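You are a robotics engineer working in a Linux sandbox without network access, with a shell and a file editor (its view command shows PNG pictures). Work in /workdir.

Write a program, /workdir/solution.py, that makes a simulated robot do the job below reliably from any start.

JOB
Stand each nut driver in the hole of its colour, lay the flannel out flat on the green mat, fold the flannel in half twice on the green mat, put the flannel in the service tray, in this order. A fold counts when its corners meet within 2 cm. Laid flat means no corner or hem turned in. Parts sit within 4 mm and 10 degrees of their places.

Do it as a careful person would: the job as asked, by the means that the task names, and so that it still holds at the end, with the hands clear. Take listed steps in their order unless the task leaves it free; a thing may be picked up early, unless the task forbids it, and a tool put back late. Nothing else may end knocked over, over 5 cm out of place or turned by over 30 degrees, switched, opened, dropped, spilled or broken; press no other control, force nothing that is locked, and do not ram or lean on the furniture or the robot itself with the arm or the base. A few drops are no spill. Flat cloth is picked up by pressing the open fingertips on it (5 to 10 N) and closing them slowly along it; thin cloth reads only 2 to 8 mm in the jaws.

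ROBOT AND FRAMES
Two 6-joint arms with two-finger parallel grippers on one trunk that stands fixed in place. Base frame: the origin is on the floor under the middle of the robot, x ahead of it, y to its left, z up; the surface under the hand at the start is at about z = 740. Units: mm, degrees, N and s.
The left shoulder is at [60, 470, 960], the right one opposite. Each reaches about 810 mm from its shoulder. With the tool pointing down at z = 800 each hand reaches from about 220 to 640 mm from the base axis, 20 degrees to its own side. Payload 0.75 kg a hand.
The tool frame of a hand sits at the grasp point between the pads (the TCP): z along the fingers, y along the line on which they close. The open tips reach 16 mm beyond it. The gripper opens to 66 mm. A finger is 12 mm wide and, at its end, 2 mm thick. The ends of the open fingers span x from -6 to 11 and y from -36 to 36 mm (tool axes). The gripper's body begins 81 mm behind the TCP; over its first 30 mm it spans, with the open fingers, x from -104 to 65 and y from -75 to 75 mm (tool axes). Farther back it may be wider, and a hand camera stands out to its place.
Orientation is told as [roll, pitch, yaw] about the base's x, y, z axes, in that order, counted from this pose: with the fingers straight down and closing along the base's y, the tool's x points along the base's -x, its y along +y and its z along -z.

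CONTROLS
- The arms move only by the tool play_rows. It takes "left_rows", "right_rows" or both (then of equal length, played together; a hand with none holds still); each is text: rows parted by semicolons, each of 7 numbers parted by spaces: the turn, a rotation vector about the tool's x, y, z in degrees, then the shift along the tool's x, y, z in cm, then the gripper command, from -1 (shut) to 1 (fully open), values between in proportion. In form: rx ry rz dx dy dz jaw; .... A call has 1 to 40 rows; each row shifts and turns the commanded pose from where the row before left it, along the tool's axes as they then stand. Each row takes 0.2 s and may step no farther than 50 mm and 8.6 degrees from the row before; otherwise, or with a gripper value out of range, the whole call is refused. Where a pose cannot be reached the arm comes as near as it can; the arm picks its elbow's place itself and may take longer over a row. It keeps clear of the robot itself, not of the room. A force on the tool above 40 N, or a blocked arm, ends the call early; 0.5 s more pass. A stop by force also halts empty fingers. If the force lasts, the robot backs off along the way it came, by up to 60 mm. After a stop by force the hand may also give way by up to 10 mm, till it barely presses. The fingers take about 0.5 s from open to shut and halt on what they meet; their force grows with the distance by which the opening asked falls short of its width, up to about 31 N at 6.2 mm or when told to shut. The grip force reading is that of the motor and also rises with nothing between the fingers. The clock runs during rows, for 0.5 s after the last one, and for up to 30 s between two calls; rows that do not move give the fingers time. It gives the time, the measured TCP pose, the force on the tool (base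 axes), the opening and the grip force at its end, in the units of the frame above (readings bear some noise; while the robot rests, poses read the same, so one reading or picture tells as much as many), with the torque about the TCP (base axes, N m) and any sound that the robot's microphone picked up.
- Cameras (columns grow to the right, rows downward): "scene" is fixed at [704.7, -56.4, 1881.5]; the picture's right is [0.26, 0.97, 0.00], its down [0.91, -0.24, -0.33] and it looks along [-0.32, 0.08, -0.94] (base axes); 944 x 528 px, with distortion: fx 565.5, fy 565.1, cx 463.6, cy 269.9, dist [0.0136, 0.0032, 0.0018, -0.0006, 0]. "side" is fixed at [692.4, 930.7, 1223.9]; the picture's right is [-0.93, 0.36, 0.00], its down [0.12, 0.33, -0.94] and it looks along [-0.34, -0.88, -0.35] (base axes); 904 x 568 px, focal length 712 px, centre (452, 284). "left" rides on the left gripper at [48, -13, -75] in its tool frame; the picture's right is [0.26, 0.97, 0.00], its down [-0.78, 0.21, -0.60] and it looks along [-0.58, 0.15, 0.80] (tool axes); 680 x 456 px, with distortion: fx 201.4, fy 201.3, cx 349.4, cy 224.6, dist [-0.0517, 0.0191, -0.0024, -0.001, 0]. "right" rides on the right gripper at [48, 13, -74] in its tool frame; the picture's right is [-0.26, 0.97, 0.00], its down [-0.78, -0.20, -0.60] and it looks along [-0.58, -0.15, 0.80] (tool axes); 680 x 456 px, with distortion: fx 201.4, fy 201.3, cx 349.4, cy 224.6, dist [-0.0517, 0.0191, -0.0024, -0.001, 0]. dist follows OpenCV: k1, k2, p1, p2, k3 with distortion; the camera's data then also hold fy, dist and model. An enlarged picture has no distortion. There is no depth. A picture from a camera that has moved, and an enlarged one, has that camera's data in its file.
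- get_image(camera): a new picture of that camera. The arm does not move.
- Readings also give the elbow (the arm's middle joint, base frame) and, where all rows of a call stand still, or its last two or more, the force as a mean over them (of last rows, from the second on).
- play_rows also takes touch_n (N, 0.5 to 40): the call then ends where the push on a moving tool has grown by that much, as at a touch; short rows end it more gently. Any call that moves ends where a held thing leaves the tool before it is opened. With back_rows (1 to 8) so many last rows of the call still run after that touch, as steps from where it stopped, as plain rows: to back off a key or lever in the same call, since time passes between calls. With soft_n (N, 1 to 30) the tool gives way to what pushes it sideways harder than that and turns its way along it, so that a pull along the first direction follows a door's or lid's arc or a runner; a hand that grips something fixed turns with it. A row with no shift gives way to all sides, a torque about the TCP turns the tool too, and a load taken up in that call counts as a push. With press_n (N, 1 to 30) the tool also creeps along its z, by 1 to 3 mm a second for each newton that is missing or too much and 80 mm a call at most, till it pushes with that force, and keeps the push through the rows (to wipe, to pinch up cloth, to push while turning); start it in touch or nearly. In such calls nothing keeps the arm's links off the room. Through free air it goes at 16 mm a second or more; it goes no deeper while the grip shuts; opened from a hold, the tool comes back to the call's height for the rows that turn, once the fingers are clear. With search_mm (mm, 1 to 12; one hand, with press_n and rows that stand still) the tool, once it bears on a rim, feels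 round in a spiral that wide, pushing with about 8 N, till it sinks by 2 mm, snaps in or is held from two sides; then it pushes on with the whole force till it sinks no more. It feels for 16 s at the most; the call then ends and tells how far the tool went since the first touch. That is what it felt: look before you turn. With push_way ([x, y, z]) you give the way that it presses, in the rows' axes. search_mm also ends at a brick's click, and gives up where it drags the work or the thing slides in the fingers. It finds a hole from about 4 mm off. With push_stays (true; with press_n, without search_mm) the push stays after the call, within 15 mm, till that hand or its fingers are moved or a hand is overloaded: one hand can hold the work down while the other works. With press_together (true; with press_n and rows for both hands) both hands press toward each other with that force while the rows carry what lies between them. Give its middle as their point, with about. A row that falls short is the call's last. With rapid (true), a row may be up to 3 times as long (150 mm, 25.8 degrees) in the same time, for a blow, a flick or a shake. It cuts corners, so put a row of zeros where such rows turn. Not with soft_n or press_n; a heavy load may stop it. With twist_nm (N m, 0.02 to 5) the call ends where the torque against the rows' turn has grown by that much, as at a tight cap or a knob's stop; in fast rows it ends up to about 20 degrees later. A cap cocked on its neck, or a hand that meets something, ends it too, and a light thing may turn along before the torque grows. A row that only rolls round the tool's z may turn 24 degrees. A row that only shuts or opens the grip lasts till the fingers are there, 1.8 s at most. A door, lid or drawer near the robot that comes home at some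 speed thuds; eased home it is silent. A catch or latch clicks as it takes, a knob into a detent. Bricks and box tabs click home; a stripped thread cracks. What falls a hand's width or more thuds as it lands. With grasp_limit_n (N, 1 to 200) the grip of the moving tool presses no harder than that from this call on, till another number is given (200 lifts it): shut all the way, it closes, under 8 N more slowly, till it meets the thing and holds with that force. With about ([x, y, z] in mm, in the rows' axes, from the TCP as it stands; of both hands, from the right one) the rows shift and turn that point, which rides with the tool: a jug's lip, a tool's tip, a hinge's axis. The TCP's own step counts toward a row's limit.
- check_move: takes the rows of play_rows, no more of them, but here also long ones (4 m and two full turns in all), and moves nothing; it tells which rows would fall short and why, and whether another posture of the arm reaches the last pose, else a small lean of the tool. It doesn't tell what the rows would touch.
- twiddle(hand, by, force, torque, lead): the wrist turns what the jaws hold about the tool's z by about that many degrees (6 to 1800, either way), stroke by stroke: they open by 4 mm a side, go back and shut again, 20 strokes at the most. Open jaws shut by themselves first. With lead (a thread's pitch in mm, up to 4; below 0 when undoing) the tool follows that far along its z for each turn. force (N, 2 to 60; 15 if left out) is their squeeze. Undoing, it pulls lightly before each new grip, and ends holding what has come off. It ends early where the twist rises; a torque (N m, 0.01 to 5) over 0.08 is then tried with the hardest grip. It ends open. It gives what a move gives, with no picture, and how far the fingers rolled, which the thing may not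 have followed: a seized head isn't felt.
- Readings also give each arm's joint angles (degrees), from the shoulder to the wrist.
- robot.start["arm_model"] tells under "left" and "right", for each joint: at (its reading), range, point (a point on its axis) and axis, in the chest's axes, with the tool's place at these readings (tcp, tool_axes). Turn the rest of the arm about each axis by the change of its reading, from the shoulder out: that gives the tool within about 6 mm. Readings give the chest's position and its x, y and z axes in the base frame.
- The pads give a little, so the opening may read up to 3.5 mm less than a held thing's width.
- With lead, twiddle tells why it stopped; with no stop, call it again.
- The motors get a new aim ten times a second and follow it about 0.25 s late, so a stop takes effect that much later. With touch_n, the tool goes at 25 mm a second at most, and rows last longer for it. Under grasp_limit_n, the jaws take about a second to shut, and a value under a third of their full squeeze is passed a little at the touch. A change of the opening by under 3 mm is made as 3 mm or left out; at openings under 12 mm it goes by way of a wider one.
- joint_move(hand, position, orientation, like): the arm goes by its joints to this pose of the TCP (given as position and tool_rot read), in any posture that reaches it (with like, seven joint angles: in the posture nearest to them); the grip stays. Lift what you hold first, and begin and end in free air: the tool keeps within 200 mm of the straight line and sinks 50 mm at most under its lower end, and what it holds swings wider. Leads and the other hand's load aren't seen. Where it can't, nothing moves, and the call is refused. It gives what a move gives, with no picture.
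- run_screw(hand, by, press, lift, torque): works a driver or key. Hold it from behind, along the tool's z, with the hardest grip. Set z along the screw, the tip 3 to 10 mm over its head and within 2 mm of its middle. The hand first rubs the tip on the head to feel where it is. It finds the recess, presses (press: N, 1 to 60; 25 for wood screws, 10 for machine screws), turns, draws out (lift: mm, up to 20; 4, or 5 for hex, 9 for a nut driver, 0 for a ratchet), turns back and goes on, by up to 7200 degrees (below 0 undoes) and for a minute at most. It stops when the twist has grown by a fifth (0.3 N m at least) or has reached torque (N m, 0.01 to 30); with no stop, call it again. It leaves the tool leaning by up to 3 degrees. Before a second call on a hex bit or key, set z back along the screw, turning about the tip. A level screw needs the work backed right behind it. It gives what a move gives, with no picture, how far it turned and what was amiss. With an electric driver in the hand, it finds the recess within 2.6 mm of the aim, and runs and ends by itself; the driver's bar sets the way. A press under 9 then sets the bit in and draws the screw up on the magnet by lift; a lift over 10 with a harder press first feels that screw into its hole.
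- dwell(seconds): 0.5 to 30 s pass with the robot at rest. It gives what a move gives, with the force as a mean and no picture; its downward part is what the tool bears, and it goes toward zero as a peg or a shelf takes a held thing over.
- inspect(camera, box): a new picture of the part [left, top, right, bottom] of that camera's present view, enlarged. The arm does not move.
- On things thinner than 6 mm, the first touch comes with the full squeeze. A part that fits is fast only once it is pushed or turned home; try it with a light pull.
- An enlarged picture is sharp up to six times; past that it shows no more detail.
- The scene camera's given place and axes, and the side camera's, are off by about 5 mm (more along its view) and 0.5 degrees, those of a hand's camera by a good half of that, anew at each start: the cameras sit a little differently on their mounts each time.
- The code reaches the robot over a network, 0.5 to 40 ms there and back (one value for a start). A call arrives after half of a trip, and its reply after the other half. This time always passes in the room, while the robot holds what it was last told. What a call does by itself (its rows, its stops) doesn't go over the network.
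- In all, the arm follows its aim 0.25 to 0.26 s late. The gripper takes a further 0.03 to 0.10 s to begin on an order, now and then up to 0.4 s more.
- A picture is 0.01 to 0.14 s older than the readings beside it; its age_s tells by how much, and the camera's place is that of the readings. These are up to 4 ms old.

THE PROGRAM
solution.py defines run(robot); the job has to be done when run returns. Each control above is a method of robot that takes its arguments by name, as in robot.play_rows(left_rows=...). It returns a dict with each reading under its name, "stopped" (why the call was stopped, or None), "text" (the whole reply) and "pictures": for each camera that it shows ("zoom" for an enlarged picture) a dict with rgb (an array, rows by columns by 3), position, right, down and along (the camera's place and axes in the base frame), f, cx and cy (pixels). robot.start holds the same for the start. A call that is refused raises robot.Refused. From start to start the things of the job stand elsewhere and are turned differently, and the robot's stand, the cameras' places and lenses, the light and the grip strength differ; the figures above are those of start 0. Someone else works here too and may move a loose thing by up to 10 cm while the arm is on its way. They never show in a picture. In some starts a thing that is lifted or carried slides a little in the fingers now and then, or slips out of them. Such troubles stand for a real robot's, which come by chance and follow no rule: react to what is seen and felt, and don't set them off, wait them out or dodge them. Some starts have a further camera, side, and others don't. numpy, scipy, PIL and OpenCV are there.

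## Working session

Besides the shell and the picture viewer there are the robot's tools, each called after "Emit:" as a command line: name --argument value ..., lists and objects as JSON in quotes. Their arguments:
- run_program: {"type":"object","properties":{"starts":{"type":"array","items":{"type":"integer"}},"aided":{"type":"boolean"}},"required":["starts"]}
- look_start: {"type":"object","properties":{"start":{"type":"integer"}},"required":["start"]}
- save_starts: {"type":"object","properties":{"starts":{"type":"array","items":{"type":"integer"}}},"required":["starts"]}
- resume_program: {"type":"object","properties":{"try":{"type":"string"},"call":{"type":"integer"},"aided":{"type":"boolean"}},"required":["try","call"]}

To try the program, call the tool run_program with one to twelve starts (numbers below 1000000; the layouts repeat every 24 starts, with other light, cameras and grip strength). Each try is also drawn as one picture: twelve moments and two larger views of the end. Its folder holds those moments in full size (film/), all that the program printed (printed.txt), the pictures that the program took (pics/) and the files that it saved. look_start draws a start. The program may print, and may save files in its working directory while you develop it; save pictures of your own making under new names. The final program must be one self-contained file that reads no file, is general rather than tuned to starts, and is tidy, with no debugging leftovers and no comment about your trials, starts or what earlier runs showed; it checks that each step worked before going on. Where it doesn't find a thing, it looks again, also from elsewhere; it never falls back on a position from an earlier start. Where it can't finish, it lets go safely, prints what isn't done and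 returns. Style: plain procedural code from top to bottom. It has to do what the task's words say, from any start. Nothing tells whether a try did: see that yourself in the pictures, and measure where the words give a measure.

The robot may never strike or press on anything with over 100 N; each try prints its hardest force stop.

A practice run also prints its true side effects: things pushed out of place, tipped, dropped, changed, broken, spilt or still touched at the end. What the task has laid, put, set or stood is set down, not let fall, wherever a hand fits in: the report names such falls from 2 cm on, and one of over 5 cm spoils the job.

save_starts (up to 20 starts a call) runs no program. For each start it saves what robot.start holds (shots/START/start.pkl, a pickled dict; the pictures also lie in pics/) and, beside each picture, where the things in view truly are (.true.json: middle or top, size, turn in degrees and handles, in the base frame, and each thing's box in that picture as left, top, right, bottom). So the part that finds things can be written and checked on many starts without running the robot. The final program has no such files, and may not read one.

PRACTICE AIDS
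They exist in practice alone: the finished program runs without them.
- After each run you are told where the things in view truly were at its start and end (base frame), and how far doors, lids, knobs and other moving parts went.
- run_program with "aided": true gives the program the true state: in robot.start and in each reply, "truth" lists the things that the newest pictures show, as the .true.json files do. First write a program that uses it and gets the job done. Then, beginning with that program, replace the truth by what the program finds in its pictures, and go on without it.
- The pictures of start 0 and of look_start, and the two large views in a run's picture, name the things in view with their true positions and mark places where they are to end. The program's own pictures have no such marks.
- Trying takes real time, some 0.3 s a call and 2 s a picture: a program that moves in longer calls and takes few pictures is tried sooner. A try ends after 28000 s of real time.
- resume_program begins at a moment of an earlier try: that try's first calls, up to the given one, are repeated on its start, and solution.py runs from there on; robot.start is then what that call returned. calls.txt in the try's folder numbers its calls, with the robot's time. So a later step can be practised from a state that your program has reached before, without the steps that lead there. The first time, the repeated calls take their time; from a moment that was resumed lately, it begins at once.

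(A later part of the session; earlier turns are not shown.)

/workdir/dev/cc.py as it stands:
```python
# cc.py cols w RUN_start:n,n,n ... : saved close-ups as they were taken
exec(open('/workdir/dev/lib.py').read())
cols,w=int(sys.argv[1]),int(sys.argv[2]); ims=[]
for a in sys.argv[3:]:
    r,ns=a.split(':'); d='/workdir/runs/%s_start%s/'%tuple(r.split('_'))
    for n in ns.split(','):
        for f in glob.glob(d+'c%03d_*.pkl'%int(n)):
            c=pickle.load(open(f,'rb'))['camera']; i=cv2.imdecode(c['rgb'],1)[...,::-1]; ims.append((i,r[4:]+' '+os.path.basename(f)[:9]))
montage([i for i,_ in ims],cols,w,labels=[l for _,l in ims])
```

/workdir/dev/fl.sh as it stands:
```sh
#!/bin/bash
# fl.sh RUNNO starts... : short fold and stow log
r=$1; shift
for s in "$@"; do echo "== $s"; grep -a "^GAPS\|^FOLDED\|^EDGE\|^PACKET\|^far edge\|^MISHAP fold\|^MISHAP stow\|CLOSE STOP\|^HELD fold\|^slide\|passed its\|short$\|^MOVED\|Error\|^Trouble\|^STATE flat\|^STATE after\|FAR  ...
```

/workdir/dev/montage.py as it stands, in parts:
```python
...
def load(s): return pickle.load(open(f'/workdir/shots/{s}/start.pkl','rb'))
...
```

View /workdir/dev/v.jpg

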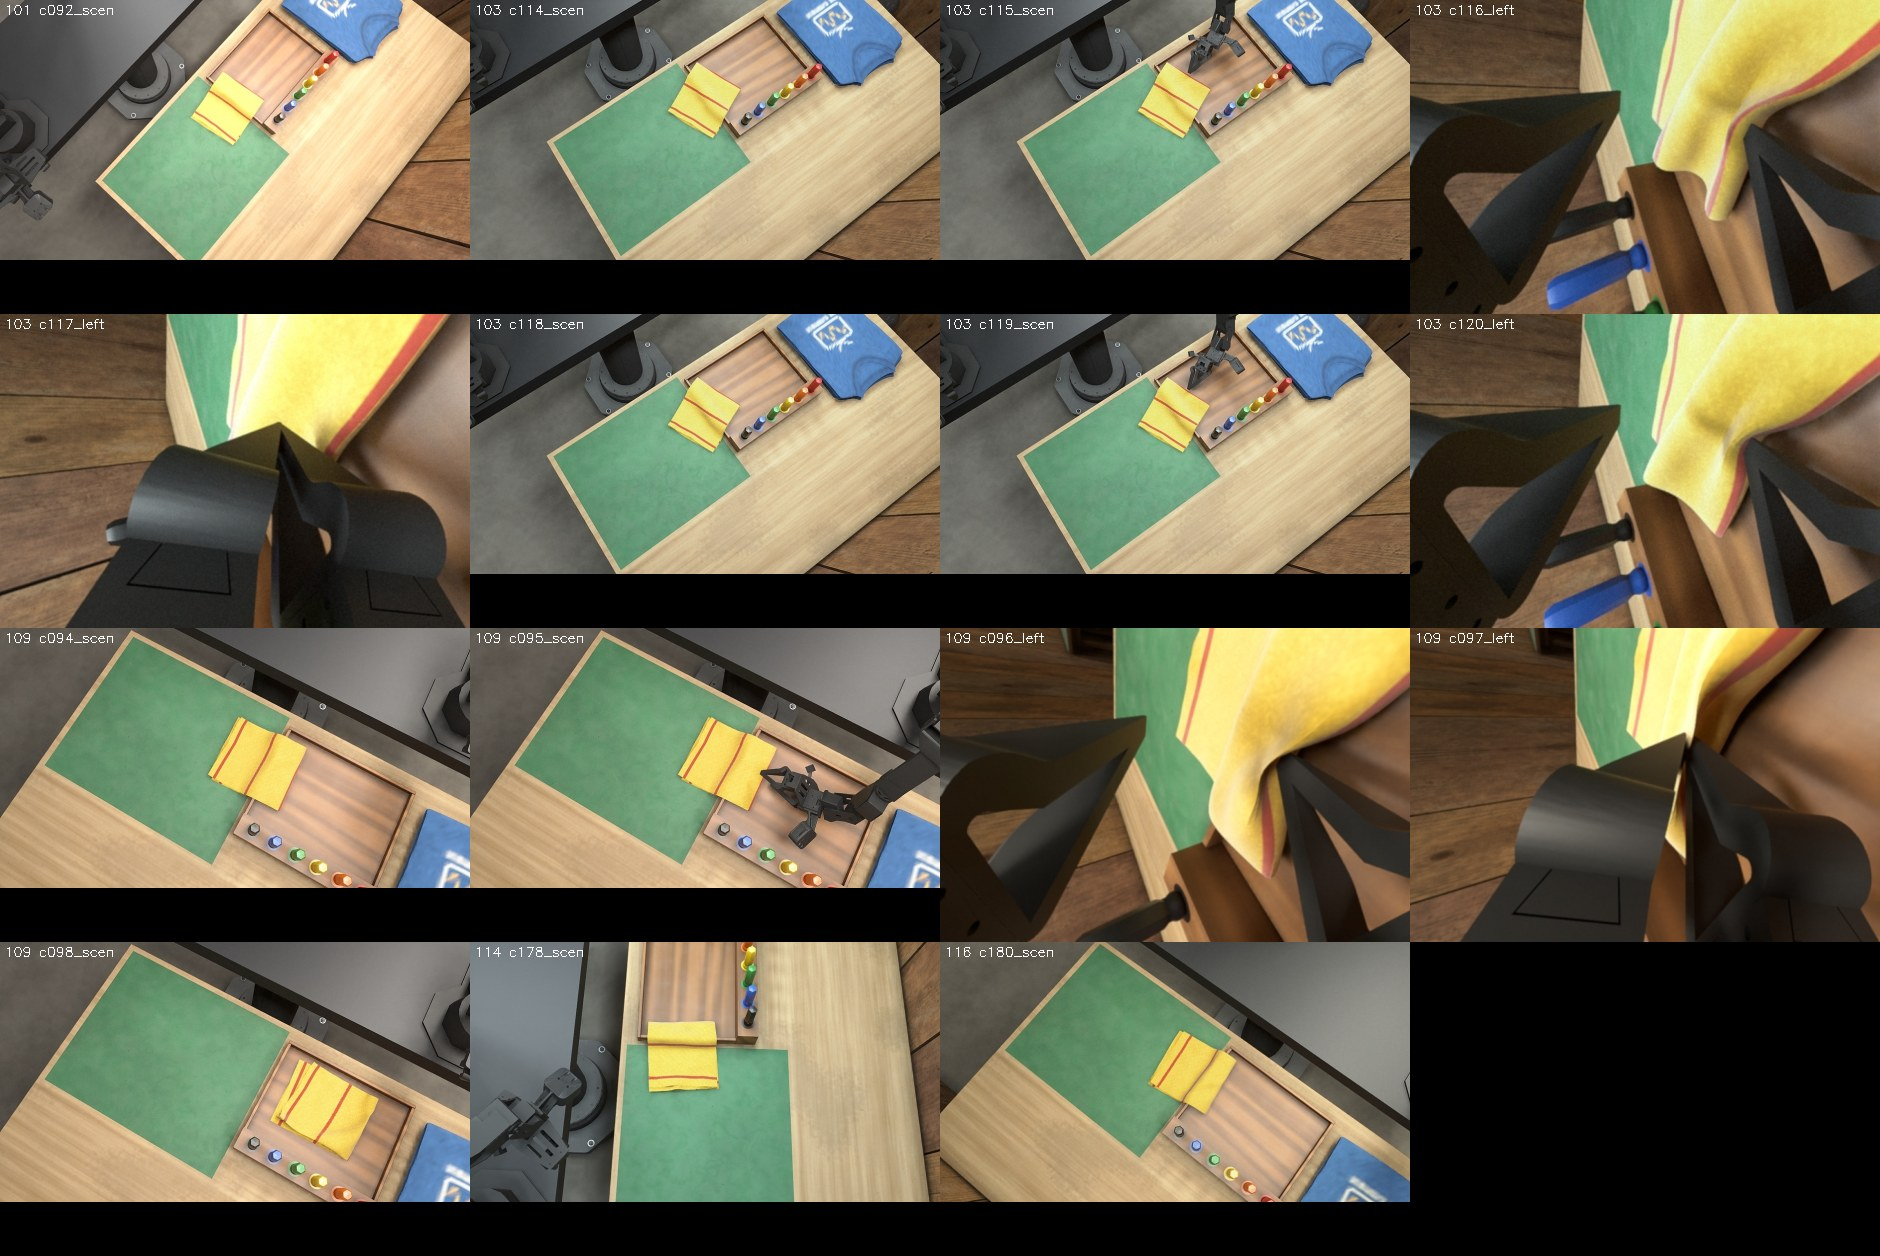

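```bash
cd /workdir && bash dev/fl.sh 105 106 107 108 110 111 | cut -c1-110 | grep -v "^$"; for s in 104 117; do echo "== $s"; grep -av "^\[\|pic c" runs/105_start$s/log.txt | sed 's/array//g; s/np.float64//g; s/  */ /g' | cut -c1-200 | grep -av "^socket\|^tried\|^deep" | awk '/^lying/{c++} c<6' | tail -32; done
```

```text
== 106
STATE after0 t 74.5
STATE after1 t 310.3
slide [ 6.5 -36.8] 0.0 ('right', ([ 351.1, -221.8]), 0)
slide [12.4 4.4] 0.0 ('right', ([ 355.1, -257.8]), 0)
slide [-2.9 -6.5] 0.0 ('right', ([ 369.8, -260. ]), 0)
slide [ 4.9 -2.1] 0.0 ('right', ([ 365.7, -262.5]), 0)
slide [-2.5 -4. ] 0.0 ('right', ([ 370.3, -262.2]), 0)
slide [ 3.5 -2.8] 0.0 ('right', ([ 366.8, -262.8]), 0)
slide [ 0.7 -0.2] 0.0 ('right', ([ 369.6, -266.7]), 0)
slide [-3. -3.6] 0.0 ('right', ([ 373.9, -268.3]), 0)
slide [ 0.5 -3.2] 0.0 ('right', ([ 369. , -264.3]), 0)
slide [ 0.5 -2.5] 0.0 ('right', ([ 369.4, -265.3]), 0)
slide [ 0.5 -2.4] 0.0 ('right', ([ 369.4, -265.4]), 0)
slide [ 1.1 -1.5] 0.0 ('right', ([ 369.3, -266.6]), 0)
slide [ 0.5 -1.7] 0.0 ('right', ([ 372.4, -270.2]), 0)
slide [2.6 0.1] 0.0 ('right', ([ 371.9, -273. ]), 0)
slide [-1. -2.2] 0.0 ('right', ([ 373.2, -269.8]), 0)
slide [ 1.5 -0.2] 0.0 ('right', ([ 372. , -271.1]), 0)
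slide [-2. -3.] 0.0 ('right', ([ 373.6, -269.1]), 0)
slide [ 0.4 -2.2] 0.0 ('right', ([ 369.1, -264.1]), 0)
slide [ 0.3 -1.9] 0.0 ('right', ([ 369.9, -266.4]), 0)
slide [ 1.9 -0.5] 0.0 ('right', ([ 372.1, -272.1]), 0)
slide [-0.1 -1.2] 0.0 ('right', ([ 373.1, -271.5]), 0)
slide [ 1.2 -1.1] 0.0 ('right', ([ 372.5, -271.8]), 0)
slide [-0.6 -1.4] 0.0 ('right', ([ 373.8, -272.7]), 0)
slide [3.6 1.6] 0.0 ('right', ([ 374.7, -278.3]), 0)
slide [-3.6 -2.1] 0.0 ('right', ([ 378.4, -276.4]), 0)
slide [ 0.5 -1.7] 0.0 ('right', ([ 372.3, -269.7]), 0)
slide [ 0.2 -1.1] 0.0 ('right', ([ 373.5, -273.1]), 0)
slide [ 0.2 -1.1] 0.0 ('right', ([ 373.5, -273. ]), 0)
slide [1.6 0.2] 0.0 ('right', ([ 375.6, -277.2]), 0)
slide [-1.4 -1.8] 0.0 ('right', ([ 377.3, -276.9]), 0)
slide [-34. 57.2] 0.0 ('right', ([ 405.1, -291.3]), 0)
slide [-4. -1.2] 0.0 ('right', ([ 369.8, -235.8]), 0)
slide [2. 0.5] 0.0 ('right', ([ 367.5, -238.5]), 0)
slide [-29.5 -4. ] 0.0 ('right', ([ 388.5, -244.5]), 0)
slide [5. 1.4] 0.0 ('right', ([ 360.4, -247. ]), 0)
slide [-2.5 -1.4] 0.0 ('right', ([ 367.9, -247.7]), 0)
slide [0.5 0.6] 0.0 ('right', ([ 363.5, -245.7]), 0)
slide [-2.5 -1.9] 0.0 ('right', ([ 368. , -247.7]), 0)
slide [2. 1.8] 0.0 ('right', ([ 362.7, -247.2]), 0)
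slide [41.5 3.1] 0.0 ('right', ([ 319.7, -246.9]), 0)
slide [ 40.3 -11. ] 0.0 ('right', ([ 322.3, -237. ]), 0)
slide [ 39. -16.] 0.0 ('right', ([ 319. , -226.5]), 0)
slide [ 42.8 -22.4] 0.0 ('right', ([ 307.6, -209. ]), 0)
slide [ 3.7 -20.8] 0.0 ('right', ([ 337.8, -214.8]), 0)
slide [ 5.2 -13.2] 0.0 ('right', ([ 335.3, -216.3]), 0)
short@1515
== 107
STATE after0 t 71.0
STATE after1 t 270.7
slide [68.5 0.1] 0.0 ('right', ([ 486.6, -302.1]), 0)
STATE flat t 427.9
far edge [[-2. 0.7]
GAPS1 lowered [-42, -4, 9] [-35, 6, 19] 3d 43
GAPS1 released [-49, 5, 6] [-36, 0, 12] 3d 50
GAPS1 combed [-4, 1, 9] [13, 10, 4] 3d 16
GAPS1 patted [-4, 1, 9] [10, 6, 3] 3d 12
FOLDED? [403.6 166. 381.7 162.9] [167.5 168.8] [393.1 168. ] share 0.5
EDGE 393.1 -103.8 -179.0 0.4
slide [ 1.9 -104.9] -0.4 ('right', ([ 334.4, -423.3]), 0)
EDGE 393.1 -99.8 -282.6 1.1
HELD fold 2.3 33.4
GAPS2 lowered [-51, 48, 19] [4, 2, 47] [2, 2, 5] 3d 77 xy 72
GAPS2 released [-30, 65, 25] [34, 1, 0] [2, 2, 1] 3d 93 xy 90
GAPS2 released [27, 7, 4] [34, 1, 0] [2, 2, 1] 3d 34 xy 34
GAPS2 combed [33, 5, 2] [33, 0, 0] [2, 2, 1] 3d 34 xy 34
GAPS2 patted [36, 5, 2] [35, 0, 0] [3, 2, 1] 3d 37 xy 36
FOLDED? [169.8 221.7 164.5 217.9] [218.6 216.3] [218.8 169.4] share 0.2
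MISHAP fold the corners of a fold do not meet
slide [33. 58.2] 0.0 ('right', ([ 294.2, -236.9]), 0)
slide [29.9 0. ] 0.0 ('right', ([ 299. , -414.6]), 0)
FAR FROM COMMAND
slide [90.6 0.1] 0.0 ('right', ([ 467.4, -310.7]), 0)
FAR FROM COMMAND
FAR FROM COMMAND
== 108
STATE after0 t 70.4
STATE after1 t 276.9
short@443
short@523
slide [62.7 0.4] 0.0 ('right', ([ 491.6, -214. ]), 0)
STATE flat t 675.2
far edge [[ 0.1 0.6]
GAPS1 lowered [-52, -21, 15] [-41, 3, 19] 3d 58
GAPS1 released [-10, -2, 20] [3, 1, 7] 3d 22
GAPS1 combed [-6, -1, 15] [3, 1, 6] 3d 16
GAPS1 patted [0, 1, 9] [3, 0, 5] 3d 9
FOLDED? [393.2 169.3 391.9 167. ] [167.2 167.9] [392.8 167.6] share 0.5
EDGE 392.7 -99.1 -196.4 -0.7
slide [ 0.5 -87.6] 0.7 ('right', ([ 342.2, -337.2]), 0)
EDGE 392.7 -93.8 -283.1 -0.2
HELD fold 11.5 20.9
GAPS2 lowered [-80, 34, 6] [-29, 2, 46] [1, -1, 5] 3d 88 xy 88
GAPS2 released [-75, 55, 4] [14, 4, 2] [1, -1, 2] 3d 103 xy 103
GAPS2 released [-39, 32, 25] [14, 4, 1] [1, -1, 2] 3d 65 xy 60
GAPS2 released [-1, 1, 20] [14, 4, 1] [1, -1, 2] 3d 24 xy 15
FAR FROM COMMAND
GAPS2 combed [-1, 2, 15] [14, 4, 1] [1, -1, 2] 3d 21 xy 15
GAPS2 patted [2, 3, 13] [16, 4, 1] [2, 0, 2] 3d 18 xy 16
FOLDED? [168.1 205.4 164.6 196.2] [200.3 208.5] [203.6 168.6] share 0.2
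MISHAP fold the corners of a fold do not meet
slide [-147.3 41.1] 0.0 ('right', ([ 469.8, -154.8]), 0)
slide [94.2 0.6] 0.0 ('right', ([ 464.6, -223.5]), 0)
slide [62.7 0.4] 0.0 ('right', ([ 490.9, -211.2]), 0)
STATE flat t 1269.1
far edge [[-1.3 -0.5]
GAPS1 lowered [-53, -15, 15] [-41, -3, 22] 3d 58
GAPS1 released [-5, -1, 16] [-11, -2, 22] 3d 25
GAPS1 combed [-3, -1, 14] [-1, -2, 14] 3d 14
slide [17.1 0.1] 0.0 ('right', ([ 379. , -221.8]), 0)
GAPS1 patted [-2, -1, 12] [3, -2, 10] 3d 12
FOLDED? [387.5 167.6 397.4 168.1] [167. 167.7] [392.6 167. ] share 0.5
EDGE 392.5 -94.0 -192.4 -2.9
slide [ 0.6 -91.6] 2.9 ('right', ([ 350.6, -333.2]), 0)
== 110
STATE after0 t 62.0
short@217
STATE after1 t 291.3
slide [-130.9 -32.3] 0.0 ('right', ([425.4, 134.8]), 40)
FAR FROM COMMAND
slide [40. 0.1] 0.0 ('right', ([483.2, 15.3]), 24)
slide [13.4 0. ] 0.0 ('right', ([522.6, 18.4]), 28)
slide [-15.6 -0. ] 0.0 ('right', ([298.4, 20.2]), 0)
STATE flat t 533.8
slide [15.7 40.7] 0.0 ('left', ([454.8, 141.5]), 0)
far edge [[-0.5 -0.8]
GAPS1 lowered [-33, 2, 21] [-39, 4, 17] 3d 43
GAPS1 released [-42, 7, 6] [-53, -1, 1] 3d 53
GAPS1 combed [1, 4, 9] [-2, 4, 8] 3d 10
GAPS1 patted [1, 3, 10] [-1, 1, 6] 3d 10
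FOLDED? [397.2 167.7 390.8 163.5] [166.7 169. ] [393.1 167.9] share 0.5
EDGE 393.1 -67.1 -181.8 -0.3
slide [ 5.9 -102.1] 0.3 ('right', ([316.1, -74.3]), 0)
EDGE 393.1 -57.6 -280.1 1.8
HELD fold 12.2 23.5
GAPS2 lowered [4, -2, 2] [-38, 5, 41] [-43, 10, 38] 3d 60 xy 48
GAPS2 released [-4, 2, 3] [-24, -1, 0] [-21, -4, 1] 3d 24 xy 24
GAPS2 combed [-4, 1, 3] [-25, -1, 0] [-22, -4, 1] 3d 25 xy 25
GAPS2 patted [-3, 1, 2] [-25, -2, 0] [-22, -5, 1] 3d 25 xy 25
FOLDED? [169.1 210.7 167.4 201. ] [202.5 207.7] [203.8 168.5] share 0.2
MISHAP fold the corners of a fold do not meet
slide [51.1 0.1] 0.0 ('right', ([482.9, 16.8]), 28)
STATE flat t 1196.3
slide [ 7.1 41.1] 0.0 ('left', ([435.7, 148.7]), 0)
far edge [[-1.6 0.3]
GAPS1 lowered [-31, 0, 22] [-24, 17, 31] 3d 43
GAPS1 released [-5, -1, 18] [-3, 2, 1] 3d 19
GAPS1 combed [5, -2, 9] [-3, -1, 1] 3d 10
GAPS1 patted [6, -1, 5] [-3, -2, 2] 3d 8
FOLDED? [391.4 170.1 393.3 166.5] [166. 167.6] [394.5 167.5] share 0.5
EDGE 394.4 -69.8 -179.8 -1.6
slide [ 8.6 -104.1] 1.6 ('right', ([315.3, -72.3]), 0)
EDGE 394.4 -57.8 -281.8 -0.8
HELD fold 12.2 23.4
GAPS2 lowered [-1, -6, 2] [-49, 6, 29] [-54, 4, 26] 3d 60 xy 54
== 111
STATE after0 t 63.2
STATE after1 t 273.8
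slide [50.2 -0. ] 0.0 ('right', ([552.4, -79.6]), 24)
STATE flat t 670.6
far edge [[ 0.5 -0.3]
GAPS1 lowered [-44, -8, 12] [-43, 9, 27] 3d 51
GAPS1 released [-21, -6, 10] [-7, 2, 6] 3d 24
GAPS1 combed [-14, -7, 13] [-6, 2, 2] 3d 20
slide [11.8 -0. ] 0.0 ('right', ([421. , -79.6]), 0)
GAPS1 patted [-10, -8, 9] [-6, 1, 2] 3d 16
FOLDED? [399.1 167.6 396. 164.1] [168.1 170.1] [398. 168.4] share 0.5
EDGE 398.0 -84.0 -194.2 3.5
slide [ -0.1 -89.7] -3.5 ('right', ([ 397.5, -190.2]), 0)
EDGE 398.0 -83.1 -282.2 3.3
HELD fold 2.3 23.5
GAPS2 lowered [-26, 0, 42] [-27, 4, 43] [-7, 8, 12] 3d 51 xy 27
GAPS2 released [-2, -3, 4] [5, 3, 6] [-5, 4, 3] 3d 10 xy 10
GAPS2 combed [-2, -3, 4] [5, 4, 5] [-5, 4, 2] 3d 10 xy 10
GAPS2 patted [-2, -3, 3] [5, 3, 4] [-6, 3, 2] 3d 11 xy 11
FOLDED? [169.5 199. 160.8 194.6] [196.5 206.8] [202.1 169.8] share 0.2
MISHAP fold the corners of a fold do not meet
slide [88.9 -0.1] 0.0 ('right', ([529.3, -90.4]), 28)
STATE flat t 1270.8
far edge [[3.6 0. ]
GAPS1 lowered [-34, -2, 11] [-38, -3, 16] 3d 41
GAPS1 released [-17, -3, 12] [5, -2, 2] 3d 21
GAPS1 combed [-11, -4, 13] [5, -3, 2] 3d 17
== 104
fit 0.05376835764871321 1.6349245690028722 11
shades [[360. 278.1 183.9 119.9 94. 64.6]
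 [ 46.3 113.5 103.4 117.9 118. 117.8]] scatter 4.057506983979734
fit 0.062489651606765395 1.3336256417505326 11
shades [[360. 278.2 184. 119.9 94. 64.7]
 [ 48. 113.5 103.5 117.9 118.1 116.5]] scatter 0.8505565666658084
fit 0.06160355061470604 1.3334826512151692 11
survey [ 489.3 -178.4 0.1] {'black': ([582.4, 102.2]), 'blue': ([582.4, 154.4]), 'green': ([582.1, 206.4]), 'yellow': ([582. , 258.5]), 'orange': ([581.9, 310.3]), 'red': ([581.3, 362.2])} {'left': ([
 [ 0.2, -0.5, -0.1, 0.2, 0.2, 0.4]]), 'right': ([[-0.3, -1.3, -0.8, -0.2, -0.1, -0.4],
 [ 0.3, -0.5, 0.2, 0.2, 0.2, 0.4]])}
STATE after0 t 63.6
lying {'black': ([418.1, 209.3, 756.3, 0.1]), 'blue': ([418.1, 301.2, 756.3, 0.1]), 'green': ([417.8, 255.3, 756.3, 0.1]), 'yellow': ([418.5, 117.4, 756.3, 0.1]), 'orange': ([417.9, 347.2, 756.3, 0.1]
look black namespace(score=np.float32(0.26429695), middle=([418.1, 209.3, 756.3]), heading=(0.144604900940152)) [-0.5 -0.6 0. -2.5]
 TEXT left joints allow a turn about the tool's z of: [250.0, -100.0] stopped in row 4 (left hand): the held thing left the tool; the commanded pose is now the measured one
look blue namespace(score=np.float32(0.6152118), middle=([418.1, 301.2, 756.3]), heading=(0.09416740158465586)) [-0.4 1.3 0. -0.8]
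look green namespace(score=np.float32(0.7010354), middle=([417.8, 255.3, 756.3]), heading=(0.08541295278149619)) [ 0.3 -0.6 0. -0.9]
look yellow namespace(score=np.float32(0.9412807), middle=([418.5, 117.4, 756.3]), heading=(0.06917162301240865)) [-1.1 -0.2 0. 0.4]
look orange namespace(score=np.float32(0.5365807), middle=([417.9, 347.2, 756.3]), heading=(0.09558311443248613)) [-0.8 1.9 0. 0.2]
look red namespace(score=np.float32(0.7403746), middle=([418.3, 163.4, 756.3]), heading=(0.0805747137222852)) None
lying {'black': None, 'red': None}
look red namespace(score=np.float32(0.48032832), middle=([418.2, 160.9, 756.3]), heading=(-2.893060903755014)) None
lying {'black': None, 'red': ([418.2, 161.1, 756.3, -2.8])}
look red namespace(score=np.float32(0.5464019), middle=([418.2, 161.1, 756.3]), heading=(-2.836238378567799)) None
lying {'black': None, 'red': None}
look red namespace(score=np.float32(0.4259113), middle=([418.3, 160.6, 756.3]), heading=(-2.0920426221831008)) None
lying {'black': None, 'red': None}
look red namespace(score=np.float32(0.47813693), middle=([418.2, 160.9, 756.3]), heading=(-2.9044989875978615)) None
== 117
fit 0.06867725305040959 1.6721032010645025 29
shades [[360. 277.1 184.7 118.9 91.3 63.4]
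 [ 35.8 119.6 105.9 140.3 134.8 124. ]] scatter 4.257941845086605
fit 0.09236577313896985 1.595954086129244 29
shades [[360. 277.1 184.8 118.8 91.3 63.2]
 [ 36.3 119.7 106. 140.4 134.5 124. ]] scatter 0.5880175037322654
fit 0.09258995826006812 1.5961405011577163 29
survey [ 443.8 -229.1 -0. ] {'black': ([537.8, 51.2]), 'blue': ([537.9, 103.1]), 'green': ([537.9, 155.1]), 'yellow': ([538. , 207.3]), 'orange': ([538.2, 259.4]), 'red': ([538. , 311.3])} {'left': ([
 [ 0.4, -0.4, -0. , 0.1, 0.2, 0.4]]), 'right': ([[-0.2, -1.3, -1. , -0.1, -0.1, -0.4],
 [ 0.1, -0.6, 0.2, 0.3, 0.1, 0.3]])}
STATE after0 t 71.5
lying {'black': ([375. , 155.4, 756.3, 0.2]), 'blue': ([374.6, 249.6, 756.3, -0.1]), 'green': ([374.3, 203.2, 756.3, -0.2]), 'yellow': ([374.5, 66. , 756.3, 1.5]), 'orange': ([374.9, 295.1, 756.3, -0.
look black namespace(score=np.float32(0.2437798), middle=([375. , 155.4, 756.3]), heading=(0.24811422503069025)) [-2.5 3.2 0. -2.8]
look blue namespace(score=np.float32(0.75261515), middle=([374.6, 249.6, 756.3]), heading=(-0.10703760961700937)) [ 0.7 1.3 0. -1.1]
look green namespace(score=np.float32(0.68325466), middle=([374.3, 203.2, 756.3]), heading=(-0.15831660980421702)) [-0.4 1.2 0. -1.5]
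look yellow namespace(score=np.float32(0.50694215), middle=([374.5, 66. , 756.3]), heading=(1.5395198698354307)) [-0.4 1. 0. 0.1]
 TEXT left joints allow a turn about the tool's z of: [260.0, -90.0] stopped in row 4 (left hand): the held thing left the tool; the commanded pose is now the measured one
look orange namespace(score=np.float32(0.38532272), middle=([374.9, 295.1, 756.3]), heading=(-0.913201157031267)) [0. 1.9 0. 0.1]
look red namespace(score=np.float32(0.5197082), middle=([374.5, 111.4, 756.3]), heading=(0.30342501575785263)) None
lying {'yellow': None, 'red': ([374.4, 110.3, 756.3, -4.4])}
look red namespace(score=np.float32(0.39661053), middle=([374.4, 110.3, 756.3]), heading=(-4.360826630612735)) None
lying {'yellow': None, 'red': ([374.4, 110.4, 756.3, -4.4])}
look red namespace(score=np.float32(0.4015751), middle=([374.4, 110.4, 756.3]), heading=(-4.353413113903798)) None
lying {'yellow': None, 'red': ([374.3, 110.3, 756.3, -4.3])}
look red namespace(score=np.float32(0.39899775), middle=([374.3, 110.3, 756.3]), heading=(-4.33506740469312)) None
lying {'yellow': None, 'red': ([374.4, 110.3, 756.3, -4.4])}
look red namespace(score=np.float32(0.38392925), middle=([374.4, 110.3, 756.3]), heading=(-4.406730769898104)) None
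```

```bash
cd /workdir && cat src/f_drivers.py; for s in 104 117; do grep -an -B9 -A3 "left the tool" runs/105_start$s/log.txt | head -16 | cut -c1-210; grep -a -A9 "^look red" runs/105_start$s/log.txt | grep -a "pic c\|^look\|^lying" | head -12 | cut -c1-100; done
```

```text
# ---------------------------------------------------------------- the nut drivers

HANDLE_LENGTH, DRIVER_LENGTH, AXIS_HEIGHT = 76.0, 126.0, 10.3
GRIP_TO_TIP, HOLE_RADIUS, HOLE_DEPTH = 98.0, 6.5, 48.0
# The hue of each handle, its tolerance and the least strength of the colour.
HUES = {"red": (-4, 24, 0.5), "orange": (-50, 20, 0.56), "yellow": (-86, 17, 0.5),
        "green": (-138, 30, 0.28), "blue": (122, 35, 0.28)}


def appearance(rgb):
    """Tint with a little of the brightness, so that shadows count less than colours."""
    return np.concatenate([tint(rgb), 0.4 * np.log(rgb.mean(-1, keepdims=True) + 8)], -1)


def looks_like(look, ground, colour):
    strength = length(look[..., :2])
    if colour == "black":
        darker = ground[..., 2] - look[..., 2]
        return (strength < 0.18 + 0.8 * np.clip(darker, 0, 0.3)) & (darker > 0.08) & (ground[..., 2] > 1.6)
    hue, tolerance, least = HUES[colour]
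    return ((np.abs(wrap(np.degrees(np.arctan2(look[..., 1], look[..., 0])) - hue)) < tolerance)
            & (strength > least) & ((look - ground)[..., :2] @ direction(hue) > 0.18) & (look[..., 2] > 1.6))


def ground_at(xy):
    return TRAY_FLOOR_Z if within(S.tray, TRAY_INSIDE, xy) else TABLE_Z


def handle_guesses(camera, colour, centre, half, z):
    """Where a bar of a handle's size and colour stands out: a list of (score, place, heading)."""
    view, places, _ = top_view(camera, centre, half + 50, z, 2.0)
    look, size, guesses = appearance(view), view.shape[:2], []
    for angle in np.arange(0.0, 180.0, 10.0):
        turn = cv2.getRotationMatrix2D(((size[0] - 1) / 2,) * 2, -angle, 1.0)
        level = cv2.warpAffine(look, turn, size, borderMode=cv2.BORDER_REPLICATE)
        strip, patch = cv2.blur(level, (1, 27)), cv2.blur(level, (9, 3))
        facets = [np.roll(strip, 4 * side, 1) for side in (1, -1)]
        flanks = [np.roll(strip, 9 * side, 1) for side in (1, -1)]
        contrasts = [length(facet - flank) for facet, flank in zip(facets, flanks)]
        contrasts += [1.5 * length(np.roll(patch, 16 * end, 0) - np.roll(patch, 23 * end, 0)) for end in (1, -1)]
        score = (np.min(contrasts, 0) + 0.2 * np.mean(contrasts, 0)) * looks_like(sum(facets) / 2, sum(flanks) / 2, colour)
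        for _ in range(4):
            i, j = np.unravel_index(score.argmax(), size)
            offset = about_z(angle)[:2, :2] @ (2.0 * np.array([i, j]) - size[0] + 1)
            guesses.append((score[i, j], centre[:2] + offset, angle))
            score[max(i - 20, 0):i + 21, max(j - 8, 0):j + 9] = 0
    kept = []
    for guess in sorted(guesses, key=lambda guess: -guess[0]):
        if guess[0] > 0.1 and all(length(guess[1] - other[1]) > 25 for other in kept):
            kept.append(guess)
    return kept


def handle_edge(camera, starts, way, steps, z):
    """How far from these points a handle ends, coming from outside along the steps."""
    points = at_height(starts[:, None] + steps[:, None] * way, z)
    profile = appearance(sample(camera["rgb"].astype(np.float32), project(camera, points)).mean(0))
    change = length(profile - profile[:5].mean(0))
    k = max(1, np.argmax(change > 0.5 * change.max()))
    return np.interp(0.5 * change.max(), change[k - 1:k + 1], steps[k - 1:k + 1])


def find_driver(camera, colour, centre, half):
    """A lying driver: the middle of its handle and the heading of its shaft, or None."""
    z = ground_at(centre) + AXIS_HEIGHT
    found = []
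    for score, middle, angle in handle_guesses(camera, colour, np.asarray(centre, float), half, z):
        for _ in range(3):
            way = direction(angle)
            sides = np.array([[handle_edge(camera, middle + (end * np.arange(6.0, 24, 2))[:, None] * way,
                                           side * across(way), np.arange(22, 3, -0.5), z) for side in (1, -1)]
                              for end in (1, -1)])
            ends = [handle_edge(camera, middle + np.array([[-8], [-7], [7], [8]]) * across(way), end * way,
                                np.arange(53, 24, -0.5), z) for end in (1, -1)]
            aside = (sides[:, 0] - sides[:, 1]) / 2
            middle = middle + aside.mean() * across(way) + (ends[0] - ends[1]) / 2 * way
            angle += np.degrees((aside[0] - aside[1]) / 28)
        # Seen at a slant, the thickness of a handle adds to each of its ends.
        offset, height = (middle - camera["position"][:2]) @ way, camera["position"][2] - z
        excess = 6.0 * np.abs(offset + np.array([40, -40])) / height
        middle, ends = middle - (excess[0] - excess[1]) / 2 * way, ends - excess
        shafts = [shaft_contrast(camera, middle, angle + turn, z) for turn in (0, 180)]
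        facets, flanks = (appearance(lengthwise(camera, middle, angle, np.arange(-26.0, 18, 2), np.array(lanes), z)).mean((0, 1))
                          for lanes in ([-9.0, -7.5, 7.5, 9.0], [-19.0, 19.0]))
        if S.debug: S.debug(colour, middle, angle, sides.sum(1), sum(ends), aside, shafts, facets, flanks)  # DEV
        if (16 < sides.sum(1).min() and 20.5 < sides.sum(1).max() < 30 and np.ptp(sides.sum(1)) < 6.5 and 68 < sum(ends) < 84
                and np.abs(aside).max() < 1.0 and max(shafts) > 0.1 and looks_like(facets, flanks, colour)):
            level = ground_at(middle) + AXIS_HEIGHT
            middle = meet_level(camera["position"], unit(at_height(middle, z) - camera["position"]), level)
            score *= min(max(shafts) - min(shafts), 0.2) * (3 if level > TRAY_FLOOR_Z + AXIS_HEIGHT - 1 else 1)
            found.append(SimpleNamespace(score=score, middle=middle,
                                         heading=wrap(angle if shafts[0] > shafts[1] else angle + 180)))
    return max(found, key=lambda driver: driver.score, default=None)


def lengthwise(camera, middle, angle, along, aside, z):
    """The colours on a grid that lies along a heading."""
    way = direction(angle)
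    points = at_height(middle + along[:, None, None] * way + aside[:, None] * across(way), z)
    return sample(camera["rgb"].astype(np.float32), project(camera, points))


def shaft_contrast(camera, middle, angle, z):
    """How much a thin grey rod stands out from the ground beyond this end of a handle."""
    strip = appearance(lengthwise(camera, middle, angle, np.arange(50.0, 82, 2), np.arange(-10.0, 11), z))
    rod = strip[:, 6:15]
    stands_out = np.minimum(length(rod - strip[:, :2].mean(1, keepdims=True)),
                            length(rod - strip[:, -2:].mean(1, keepdims=True)))
    return np.percentile((stands_out * (length(rod[..., :2]) < 0.45)).max(1), 30)


def find_socket(camera, hole):
    """From the dark crescent of a hole: its middle, and where the socket's end is seen on the rail."""
    cell = 0.2
    view, places, _ = top_view(camera, hole, 22, RAIL_Z, cell)
    level, radius = np.log(view @ [0.15, 0.35, 0.5] + 5), length(places - hole)
    ring, darkest = np.median(level[(radius > 9) & (radius < 14)]), np.percentile(level[radius < 9], 1)
    if ring - darkest < 0.4:
        return None
    dark = np.clip(0.5 + 4 * (0.42 - (level - darkest) / (ring - darkest)), 0, 1).astype(np.float32)
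    grid = np.stack(np.mgrid[-70:71, -70:71], -1) * cell
    rim = length(grid) - HOLE_RADIUS
    kernel = np.where(rim < 0, 1.0, -1.5) * (np.abs(rim) < 1.0)
    middle = places.reshape(-1, 2)[(cv2.filter2D(dark, -1, kernel) * (radius < 6)).argmax()]
    covered = ((1 - 2 * dark) * (length(places - middle) < HOLE_RADIUS - 0.3)).astype(np.float32)
    slant = (middle - camera["position"][:2]) / (camera["position"][2] - RAIL_Z)
    up_shaft = grid @ slant / (slant @ slant)
    best = (4.0, middle + 11 * unit(slant))
    for size in np.arange(3.9, 5.7, 0.25):
        shape = ((length(grid - up_shaft.clip(0, 14)[..., None] * slant) < size)
                 | (length(grid - up_shaft.clip(0)[..., None] * slant) < 3.3))
        score = cv2.filter2D(covered, -1, shape.astype(np.float32), borderType=cv2.BORDER_CONSTANT) * cell ** 2
        if score.max() > best[0]:
            best = (score.max(), places.reshape(-1, 2)[score.argmax()])
            S.size = size  # DEV
    return middle, best[1]


def grip_geometry(lean):
    """For fingers that touch the ground at this lean: the gripped point and the shaft's way, in the tool."""
    way = np.array([-np.cos(np.radians(lean)), 0, np.sin(np.radians(lean))])
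    down = np.array([way[2], 0, -way[0]])
    return np.array([5.0 + np.clip(lean / 6, -4, 4), 0, 16.0]) - (AXIS_HEIGHT - 1.0) * down - 4.0 * way, way


def upright_axes(way, yaw):
    """The tool's axes that hold a shaft straight down, with the fingers pointing toward the yaw."""
    lean = np.degrees(np.arctan2(-way[0], way[2]))
    return tool_axes(yaw, lean) @ about_z(180)


def posture_cost(q):
    near_end = np.maximum(0, 12 - np.minimum(q - JOINT_LOW, JOINT_HIGH - q))
    return near_end.sum() + max(0, 16 - abs(q[4]))


def plan_standing(hand, hole, tip, way, start):
    """The best posture with the shaft's tip just over a hole: (cost, posture), or None."""
    plans = []
    for turn in range(-30, 31, 5):
        axes = upright_axes(way, S.tray[2] + turn)
        before = at_height(hole - 50 * direction(S.tray[2]), RAIL_Z + 35)
        for q in postures(hand, at_height(hole, RAIL_Z + 12), axes, tip, 2):
            ends = [p for place in (before, at_height(hole, TRAY_FLOOR_Z))
                    for p in postures(hand, place, axes, tip, 2) if np.abs(p - q).max() < 60]
            if len(ends) == 2:
                cost = max(posture_cost(p) for p in ends + [q]) + 0.15 * abs(turn)
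                plans.append((cost + 0.02 * np.abs(q - start)[3:].sum(), q))
    return min(plans, key=lambda plan: plan[0], default=None)


def grip_place(driver):
    return driver.middle + at_height(direction(driver.heading), 0) * (DRIVER_LENGTH - GRIP_TO_TIP - HANDLE_LENGTH / 2)


def free_slot(colour):
    """Where in the tray a driver can lie, pointing at the rail, well away from the others."""
    slots = from_frame(S.tray, [[-166, y] for y in range(-115, 116, 23)])
    others = [driver.middle[:2] + along * direction(driver.heading) for name, driver in S.lying.items()
              if driver and name != colour for along in (-30, 10, 50, 85)]
    room = [min([length(other - slot - along * direction(S.tray[2])) for other in others for along in (-30, 10, 50, 85)]
                + [70.0]) - 0.02 * length(slot - S.tray[:2]) for slot in slots]
    return SimpleNamespace(middle=at_height(slots[np.argmax(room)], TRAY_FLOOR_Z + AXIS_HEIGHT), heading=S.tray[2])


def elbow_room(hand, q):
    """How far the gripper keeps from the rail and from the drivers that stand in it."""
    edges = at_height(from_frame(S.tray, np.stack(np.mgrid[-25:26:50, -165:166:15], -1).reshape(-1, 2)), RAIL_Z)
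    handles = np.reshape([at_height(S.holes[colour], z) for colour in S.standing for z in (820, 845, 868)], (-1, 3))
    place, axes = tool_pose(hand, q)
    gaps = ((np.vstack([edges, handles]) - place) @ axes @ GRIPPER_FACES[:, :3].T + GRIPPER_FACES[:, 3]).max(1)
    return min(gaps[:len(edges)].min(), gaps[len(edges):].min(initial=999) - 12)


def grips(driver, leans, rolls, least_room):
    """The ways in which the hands can grip a lying driver."""
    for hand in HANDS:
        for lean in leans:
            for roll in rolls:
                point, way = grip_geometry(lean)
                axes = tool_axes(driver.heading + roll, lean)
                for q in postures(hand, grip_place(driver), axes, point, 1):
                    room = elbow_room(hand, q)
                    cost = 0.5 * posture_cost(q) + 0.02 * distance_from(hand, driver.middle) + max(0, 20 - room)
                    if room > least_room:
                        yield SimpleNamespace(hand=hand, lean=lean, roll=roll, point=point, posture=q,
                                              way=way * (-1 if roll else 1), cost=cost)


def plan_grip(driver, colour):
    """The best grip for standing a driver in its hole or, failing that, for laying it handier."""
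    plans = []
    for grip in grips(driver, (26, 22, 30, 34, 18), [0], 5):
        standing = plan_standing(grip.hand, S.holes[colour], grip.point + GRIP_TO_TIP * grip.way, grip.way, grip.posture)
        if standing:
            grip.cost, grip.stands = grip.cost + standing[0] + 0.4 * abs(grip.lean - 26), True
            plans.append(grip)
    for grip in () if plans else grips(driver, (0, 15, -15, 30, -30, 42), [0, 180], 0):
        if laying_posture(grip, free_slot(colour)) is not None:
            grip.cost, grip.stands = grip.cost + 0.1 * abs(grip.lean), False
            plans.append(grip)
    return min(plans, key=lambda grip: grip.cost, default=None)


def laying_posture(grip, slot):
    for turn in (0, 20, -20, 45, -45):
        options = postures(grip.hand, grip_place(slot), tool_axes(slot.heading + grip.roll + turn, grip.lean), grip.point)
        if options:
            return nearest_posture(grip.hand, options)
    return None


36-   pic c002_scenez
37-lying {'black': array([418.1, 209.3, 756.3,   0.1]), 'blue': array([418.1, 301.2, 756.3,   0.1]), 'green': array([417.8, 255.3, 756.3,   0.1]), 'yellow': array([418.5, 117.4, 756.3,   0.1]), 'orange': array(
38-[  84   75.9] n15  | l [396.7 207.7 814.2] e[ 0.9 -1.5  0.4] q[-48  18 118  43  30 -82] F[ 1 -2  4] w65.9 g0 
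39-   pic c003_left
40-look black namespace(score=np.float32(0.26429695), middle=array([418.1, 209.3, 756.3]), heading=np.float64(0.144604900940152)) [-0.5 -0.6  0.  -2.5]
41-[  85   77.4] n4  | l [416.8 209.1 777.6] e[1.6 0.3 0.9] q[-45  25 116  47  24 -82] F[-4  3  4] w38.1 g0 
42-[  87   79.2] n6 {'touch_n': 14} | l [417.2 210.4 749.5] e[2.  1.6 0.7] q[-45  29 116  53  22 -89] F[-4  3  4] w38.1 g0 
43-[  87   80.1] n1  | l [417.9 208.9 749.1] e[2.6 0.1 0.4] q[-45  30 116  53  22 -89] F[-3  3  3] w22.1 g31 
44-[  88   81.0] n2  | l [417.9 208.8 749.1] e[2.6 0.  0.4] q[-45  30 116  53  22 -89] F[-3  2  3] w22.1 g30 
45:[  89   83.2] n4  | l [415.8 210.  798.3] e[ 0.6  1.2 -0.4] q[-45  22 116  43  27 -77] F[-1  1  0] w0.0 g23 stopped in row 4 (left hand): the held thing left the tool; the commanded pose is now the measured 
46:      TEXT left joints allow a turn about the tool's z of: [250.0, -100.0] stopped in row 4 (left hand): the held thing left the tool; the commanded pose is now the measured one
47-[  90   83.9] n0 {'joints': 1} | l [415.7 210.6 798.6] e[-0.1  0.5  0.3] q[-45  22 116  42  28 -77] F[ 0  2 -5] w0.0 g24 
48-[  92   89.1] n23  | l [394.3 297.1 815.3] e[-1.7 -4.1  1.4] q[ -37   10  132 -130  -24   99] F[ 1 -2  3] w65.6 g0 
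49-   pic c004_left
look red namespace(score=np.float32(0.7403746), middle=array([418.3, 163.4, 756.3]), heading=np.floa
   pic c029_scenez
lying {'black': None, 'red': None}
   pic c030_scenez
   pic c031_scenez
   pic c032_left
look red namespace(score=np.float32(0.48032832), middle=array([418.2, 160.9, 756.3]), heading=np.flo
   pic c033_scenez
lying {'black': None, 'red': array([418.2, 161.1, 756.3,  -2.8])}
   pic c034_left
look red namespace(score=np.float32(0.5464019), middle=array([418.2, 161.1, 756.3]), heading=np.floa
   pic c035_scenez
120-look yellow namespace(score=np.float32(0.50694215), middle=array([374.5,  66. , 756.3]), heading=np.float64(1.5395198698354307)) [-0.4  1.   0.   0.1]
121-[ 148  183.8] n4  | l [373.2  67.9 774.8] e[ 1.5  1.  -1.9] q[-61  38  92  35  45 -86] F[-5  7  4] w38.1 g0 
122-[ 149  184.5] n1  | l [375.2  65.2 776.8] e[ 3.5 -1.7  0. ] q[-61  38  91  36  44 -86] F[ 1 -1 -2] w38.1 g0 
123-[ 149  185.2] n1  | l [374.3  65.8 776.7] e[ 2.5 -1.1 -0.1] q[-61  38  92  35  45 -86] F[ 3 -4 -4] w38.1 g0 
124-[ 150  185.9] n1  | l [373.4  65.6 776.9] e[ 1.6 -1.4  0.1] q[-61  38  92  36  45 -86] F[ 4 -5 -4] w38.1 g0 
125-[ 150  186.6] n1  | l [371.5  67.9 775.2] e[-0.2  1.  -1.6] q[-61  38  92  36  45 -86] F[ 5 -9 -4] w38.1 g0 
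126-[ 151  188.8] n6 {'touch_n': 14} | l [371.4  66.7 747.4] e[-0.4 -0.2 -1.3] q[-61  41  92  37  42 -89] F[-4  7  3] w37.9 g0 
127-[ 152  189.7] n1  | l [371.6  65.6 747.5] e[-0.1 -1.3 -1.2] q[-61  41  92  38  42 -89] F[-3  6  4] w22.2 g22 
128-[ 152  190.7] n2  | l [371.7  65.5 747.5] e[-0.  -1.4 -1.2] q[-61  41  92  37  42 -89] F[-3  4  4] w22.2 g21 
129:[ 154  192.7] n4  | l [369.5  66.8 793.6] e[-2.2 -0.1 -5.2] q[-61  36  91  33  47 -84] F[0 1 0] w0.0 g17 stopped in row 4 (left hand): the held thing left the tool; the commanded pose is now the measured on
130:      TEXT left joints allow a turn about the tool's z of: [260.0, -90.0] stopped in row 4 (left hand): the held thing left the tool; the commanded pose is now the measured one
131-[ 154  193.4] n0 {'joints': 1} | l [369.1  67.6 793.1] e[-0.4  0.8 -0.5] q[-61  36  91  33  47 -84] F[ 0  1 -3] w0.0 g17 
132-[ 155  195.9] n10  | l [353.5 294.  817.2] e[ 0.8 -1.5  3.2] q[-41   5 139  54  23 -89] F[ 1 -1  4] w65.4 g0 
133-   pic c017_left
look red namespace(score=np.float32(0.5197082), middle=array([374.5, 111.4, 756.3]), heading=np.floa
   pic c022_scenez
lying {'yellow': None, 'red': array([374.4, 110.3, 756.3,  -4.4])}
   pic c023_left
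look red namespace(score=np.float32(0.39661053), middle=array([374.4, 110.3, 756.3]), heading=np.flo
   pic c024_scenez
lying {'yellow': None, 'red': array([374.4, 110.4, 756.3,  -4.4])}
   pic c025_left
look red namespace(score=np.float32(0.4015751), middle=array([374.4, 110.4, 756.3]), heading=np.floa
   pic c026_scenez
lying {'yellow': None, 'red': array([374.3, 110.3, 756.3,  -4.3])}
   pic c027_left
```

```bash
cd /workdir && python3 dev/cc.py 4 470 105_104:3,4,28,29,32,33 105_117:16,17,21,22,23,24; python3 - <<'EOF'
import pickle,glob
for r,n in (('104',4),('104',28),('117',17),('117',22)):
    d=pickle.load(open(glob.glob('/workdir/runs/105_start%s/c%03d_*.pkl'%(r,n))[0],'rb'))
    print(r,n,[(o['name'][:6],o['middle'],o.get('turn')) for o in d['truth'] if 'driver' in o['name']])
EOF
```

```text
Traceback (most recent call last):
  File "<stdin>", line 4, in <module>
KeyError: 'middle'
```

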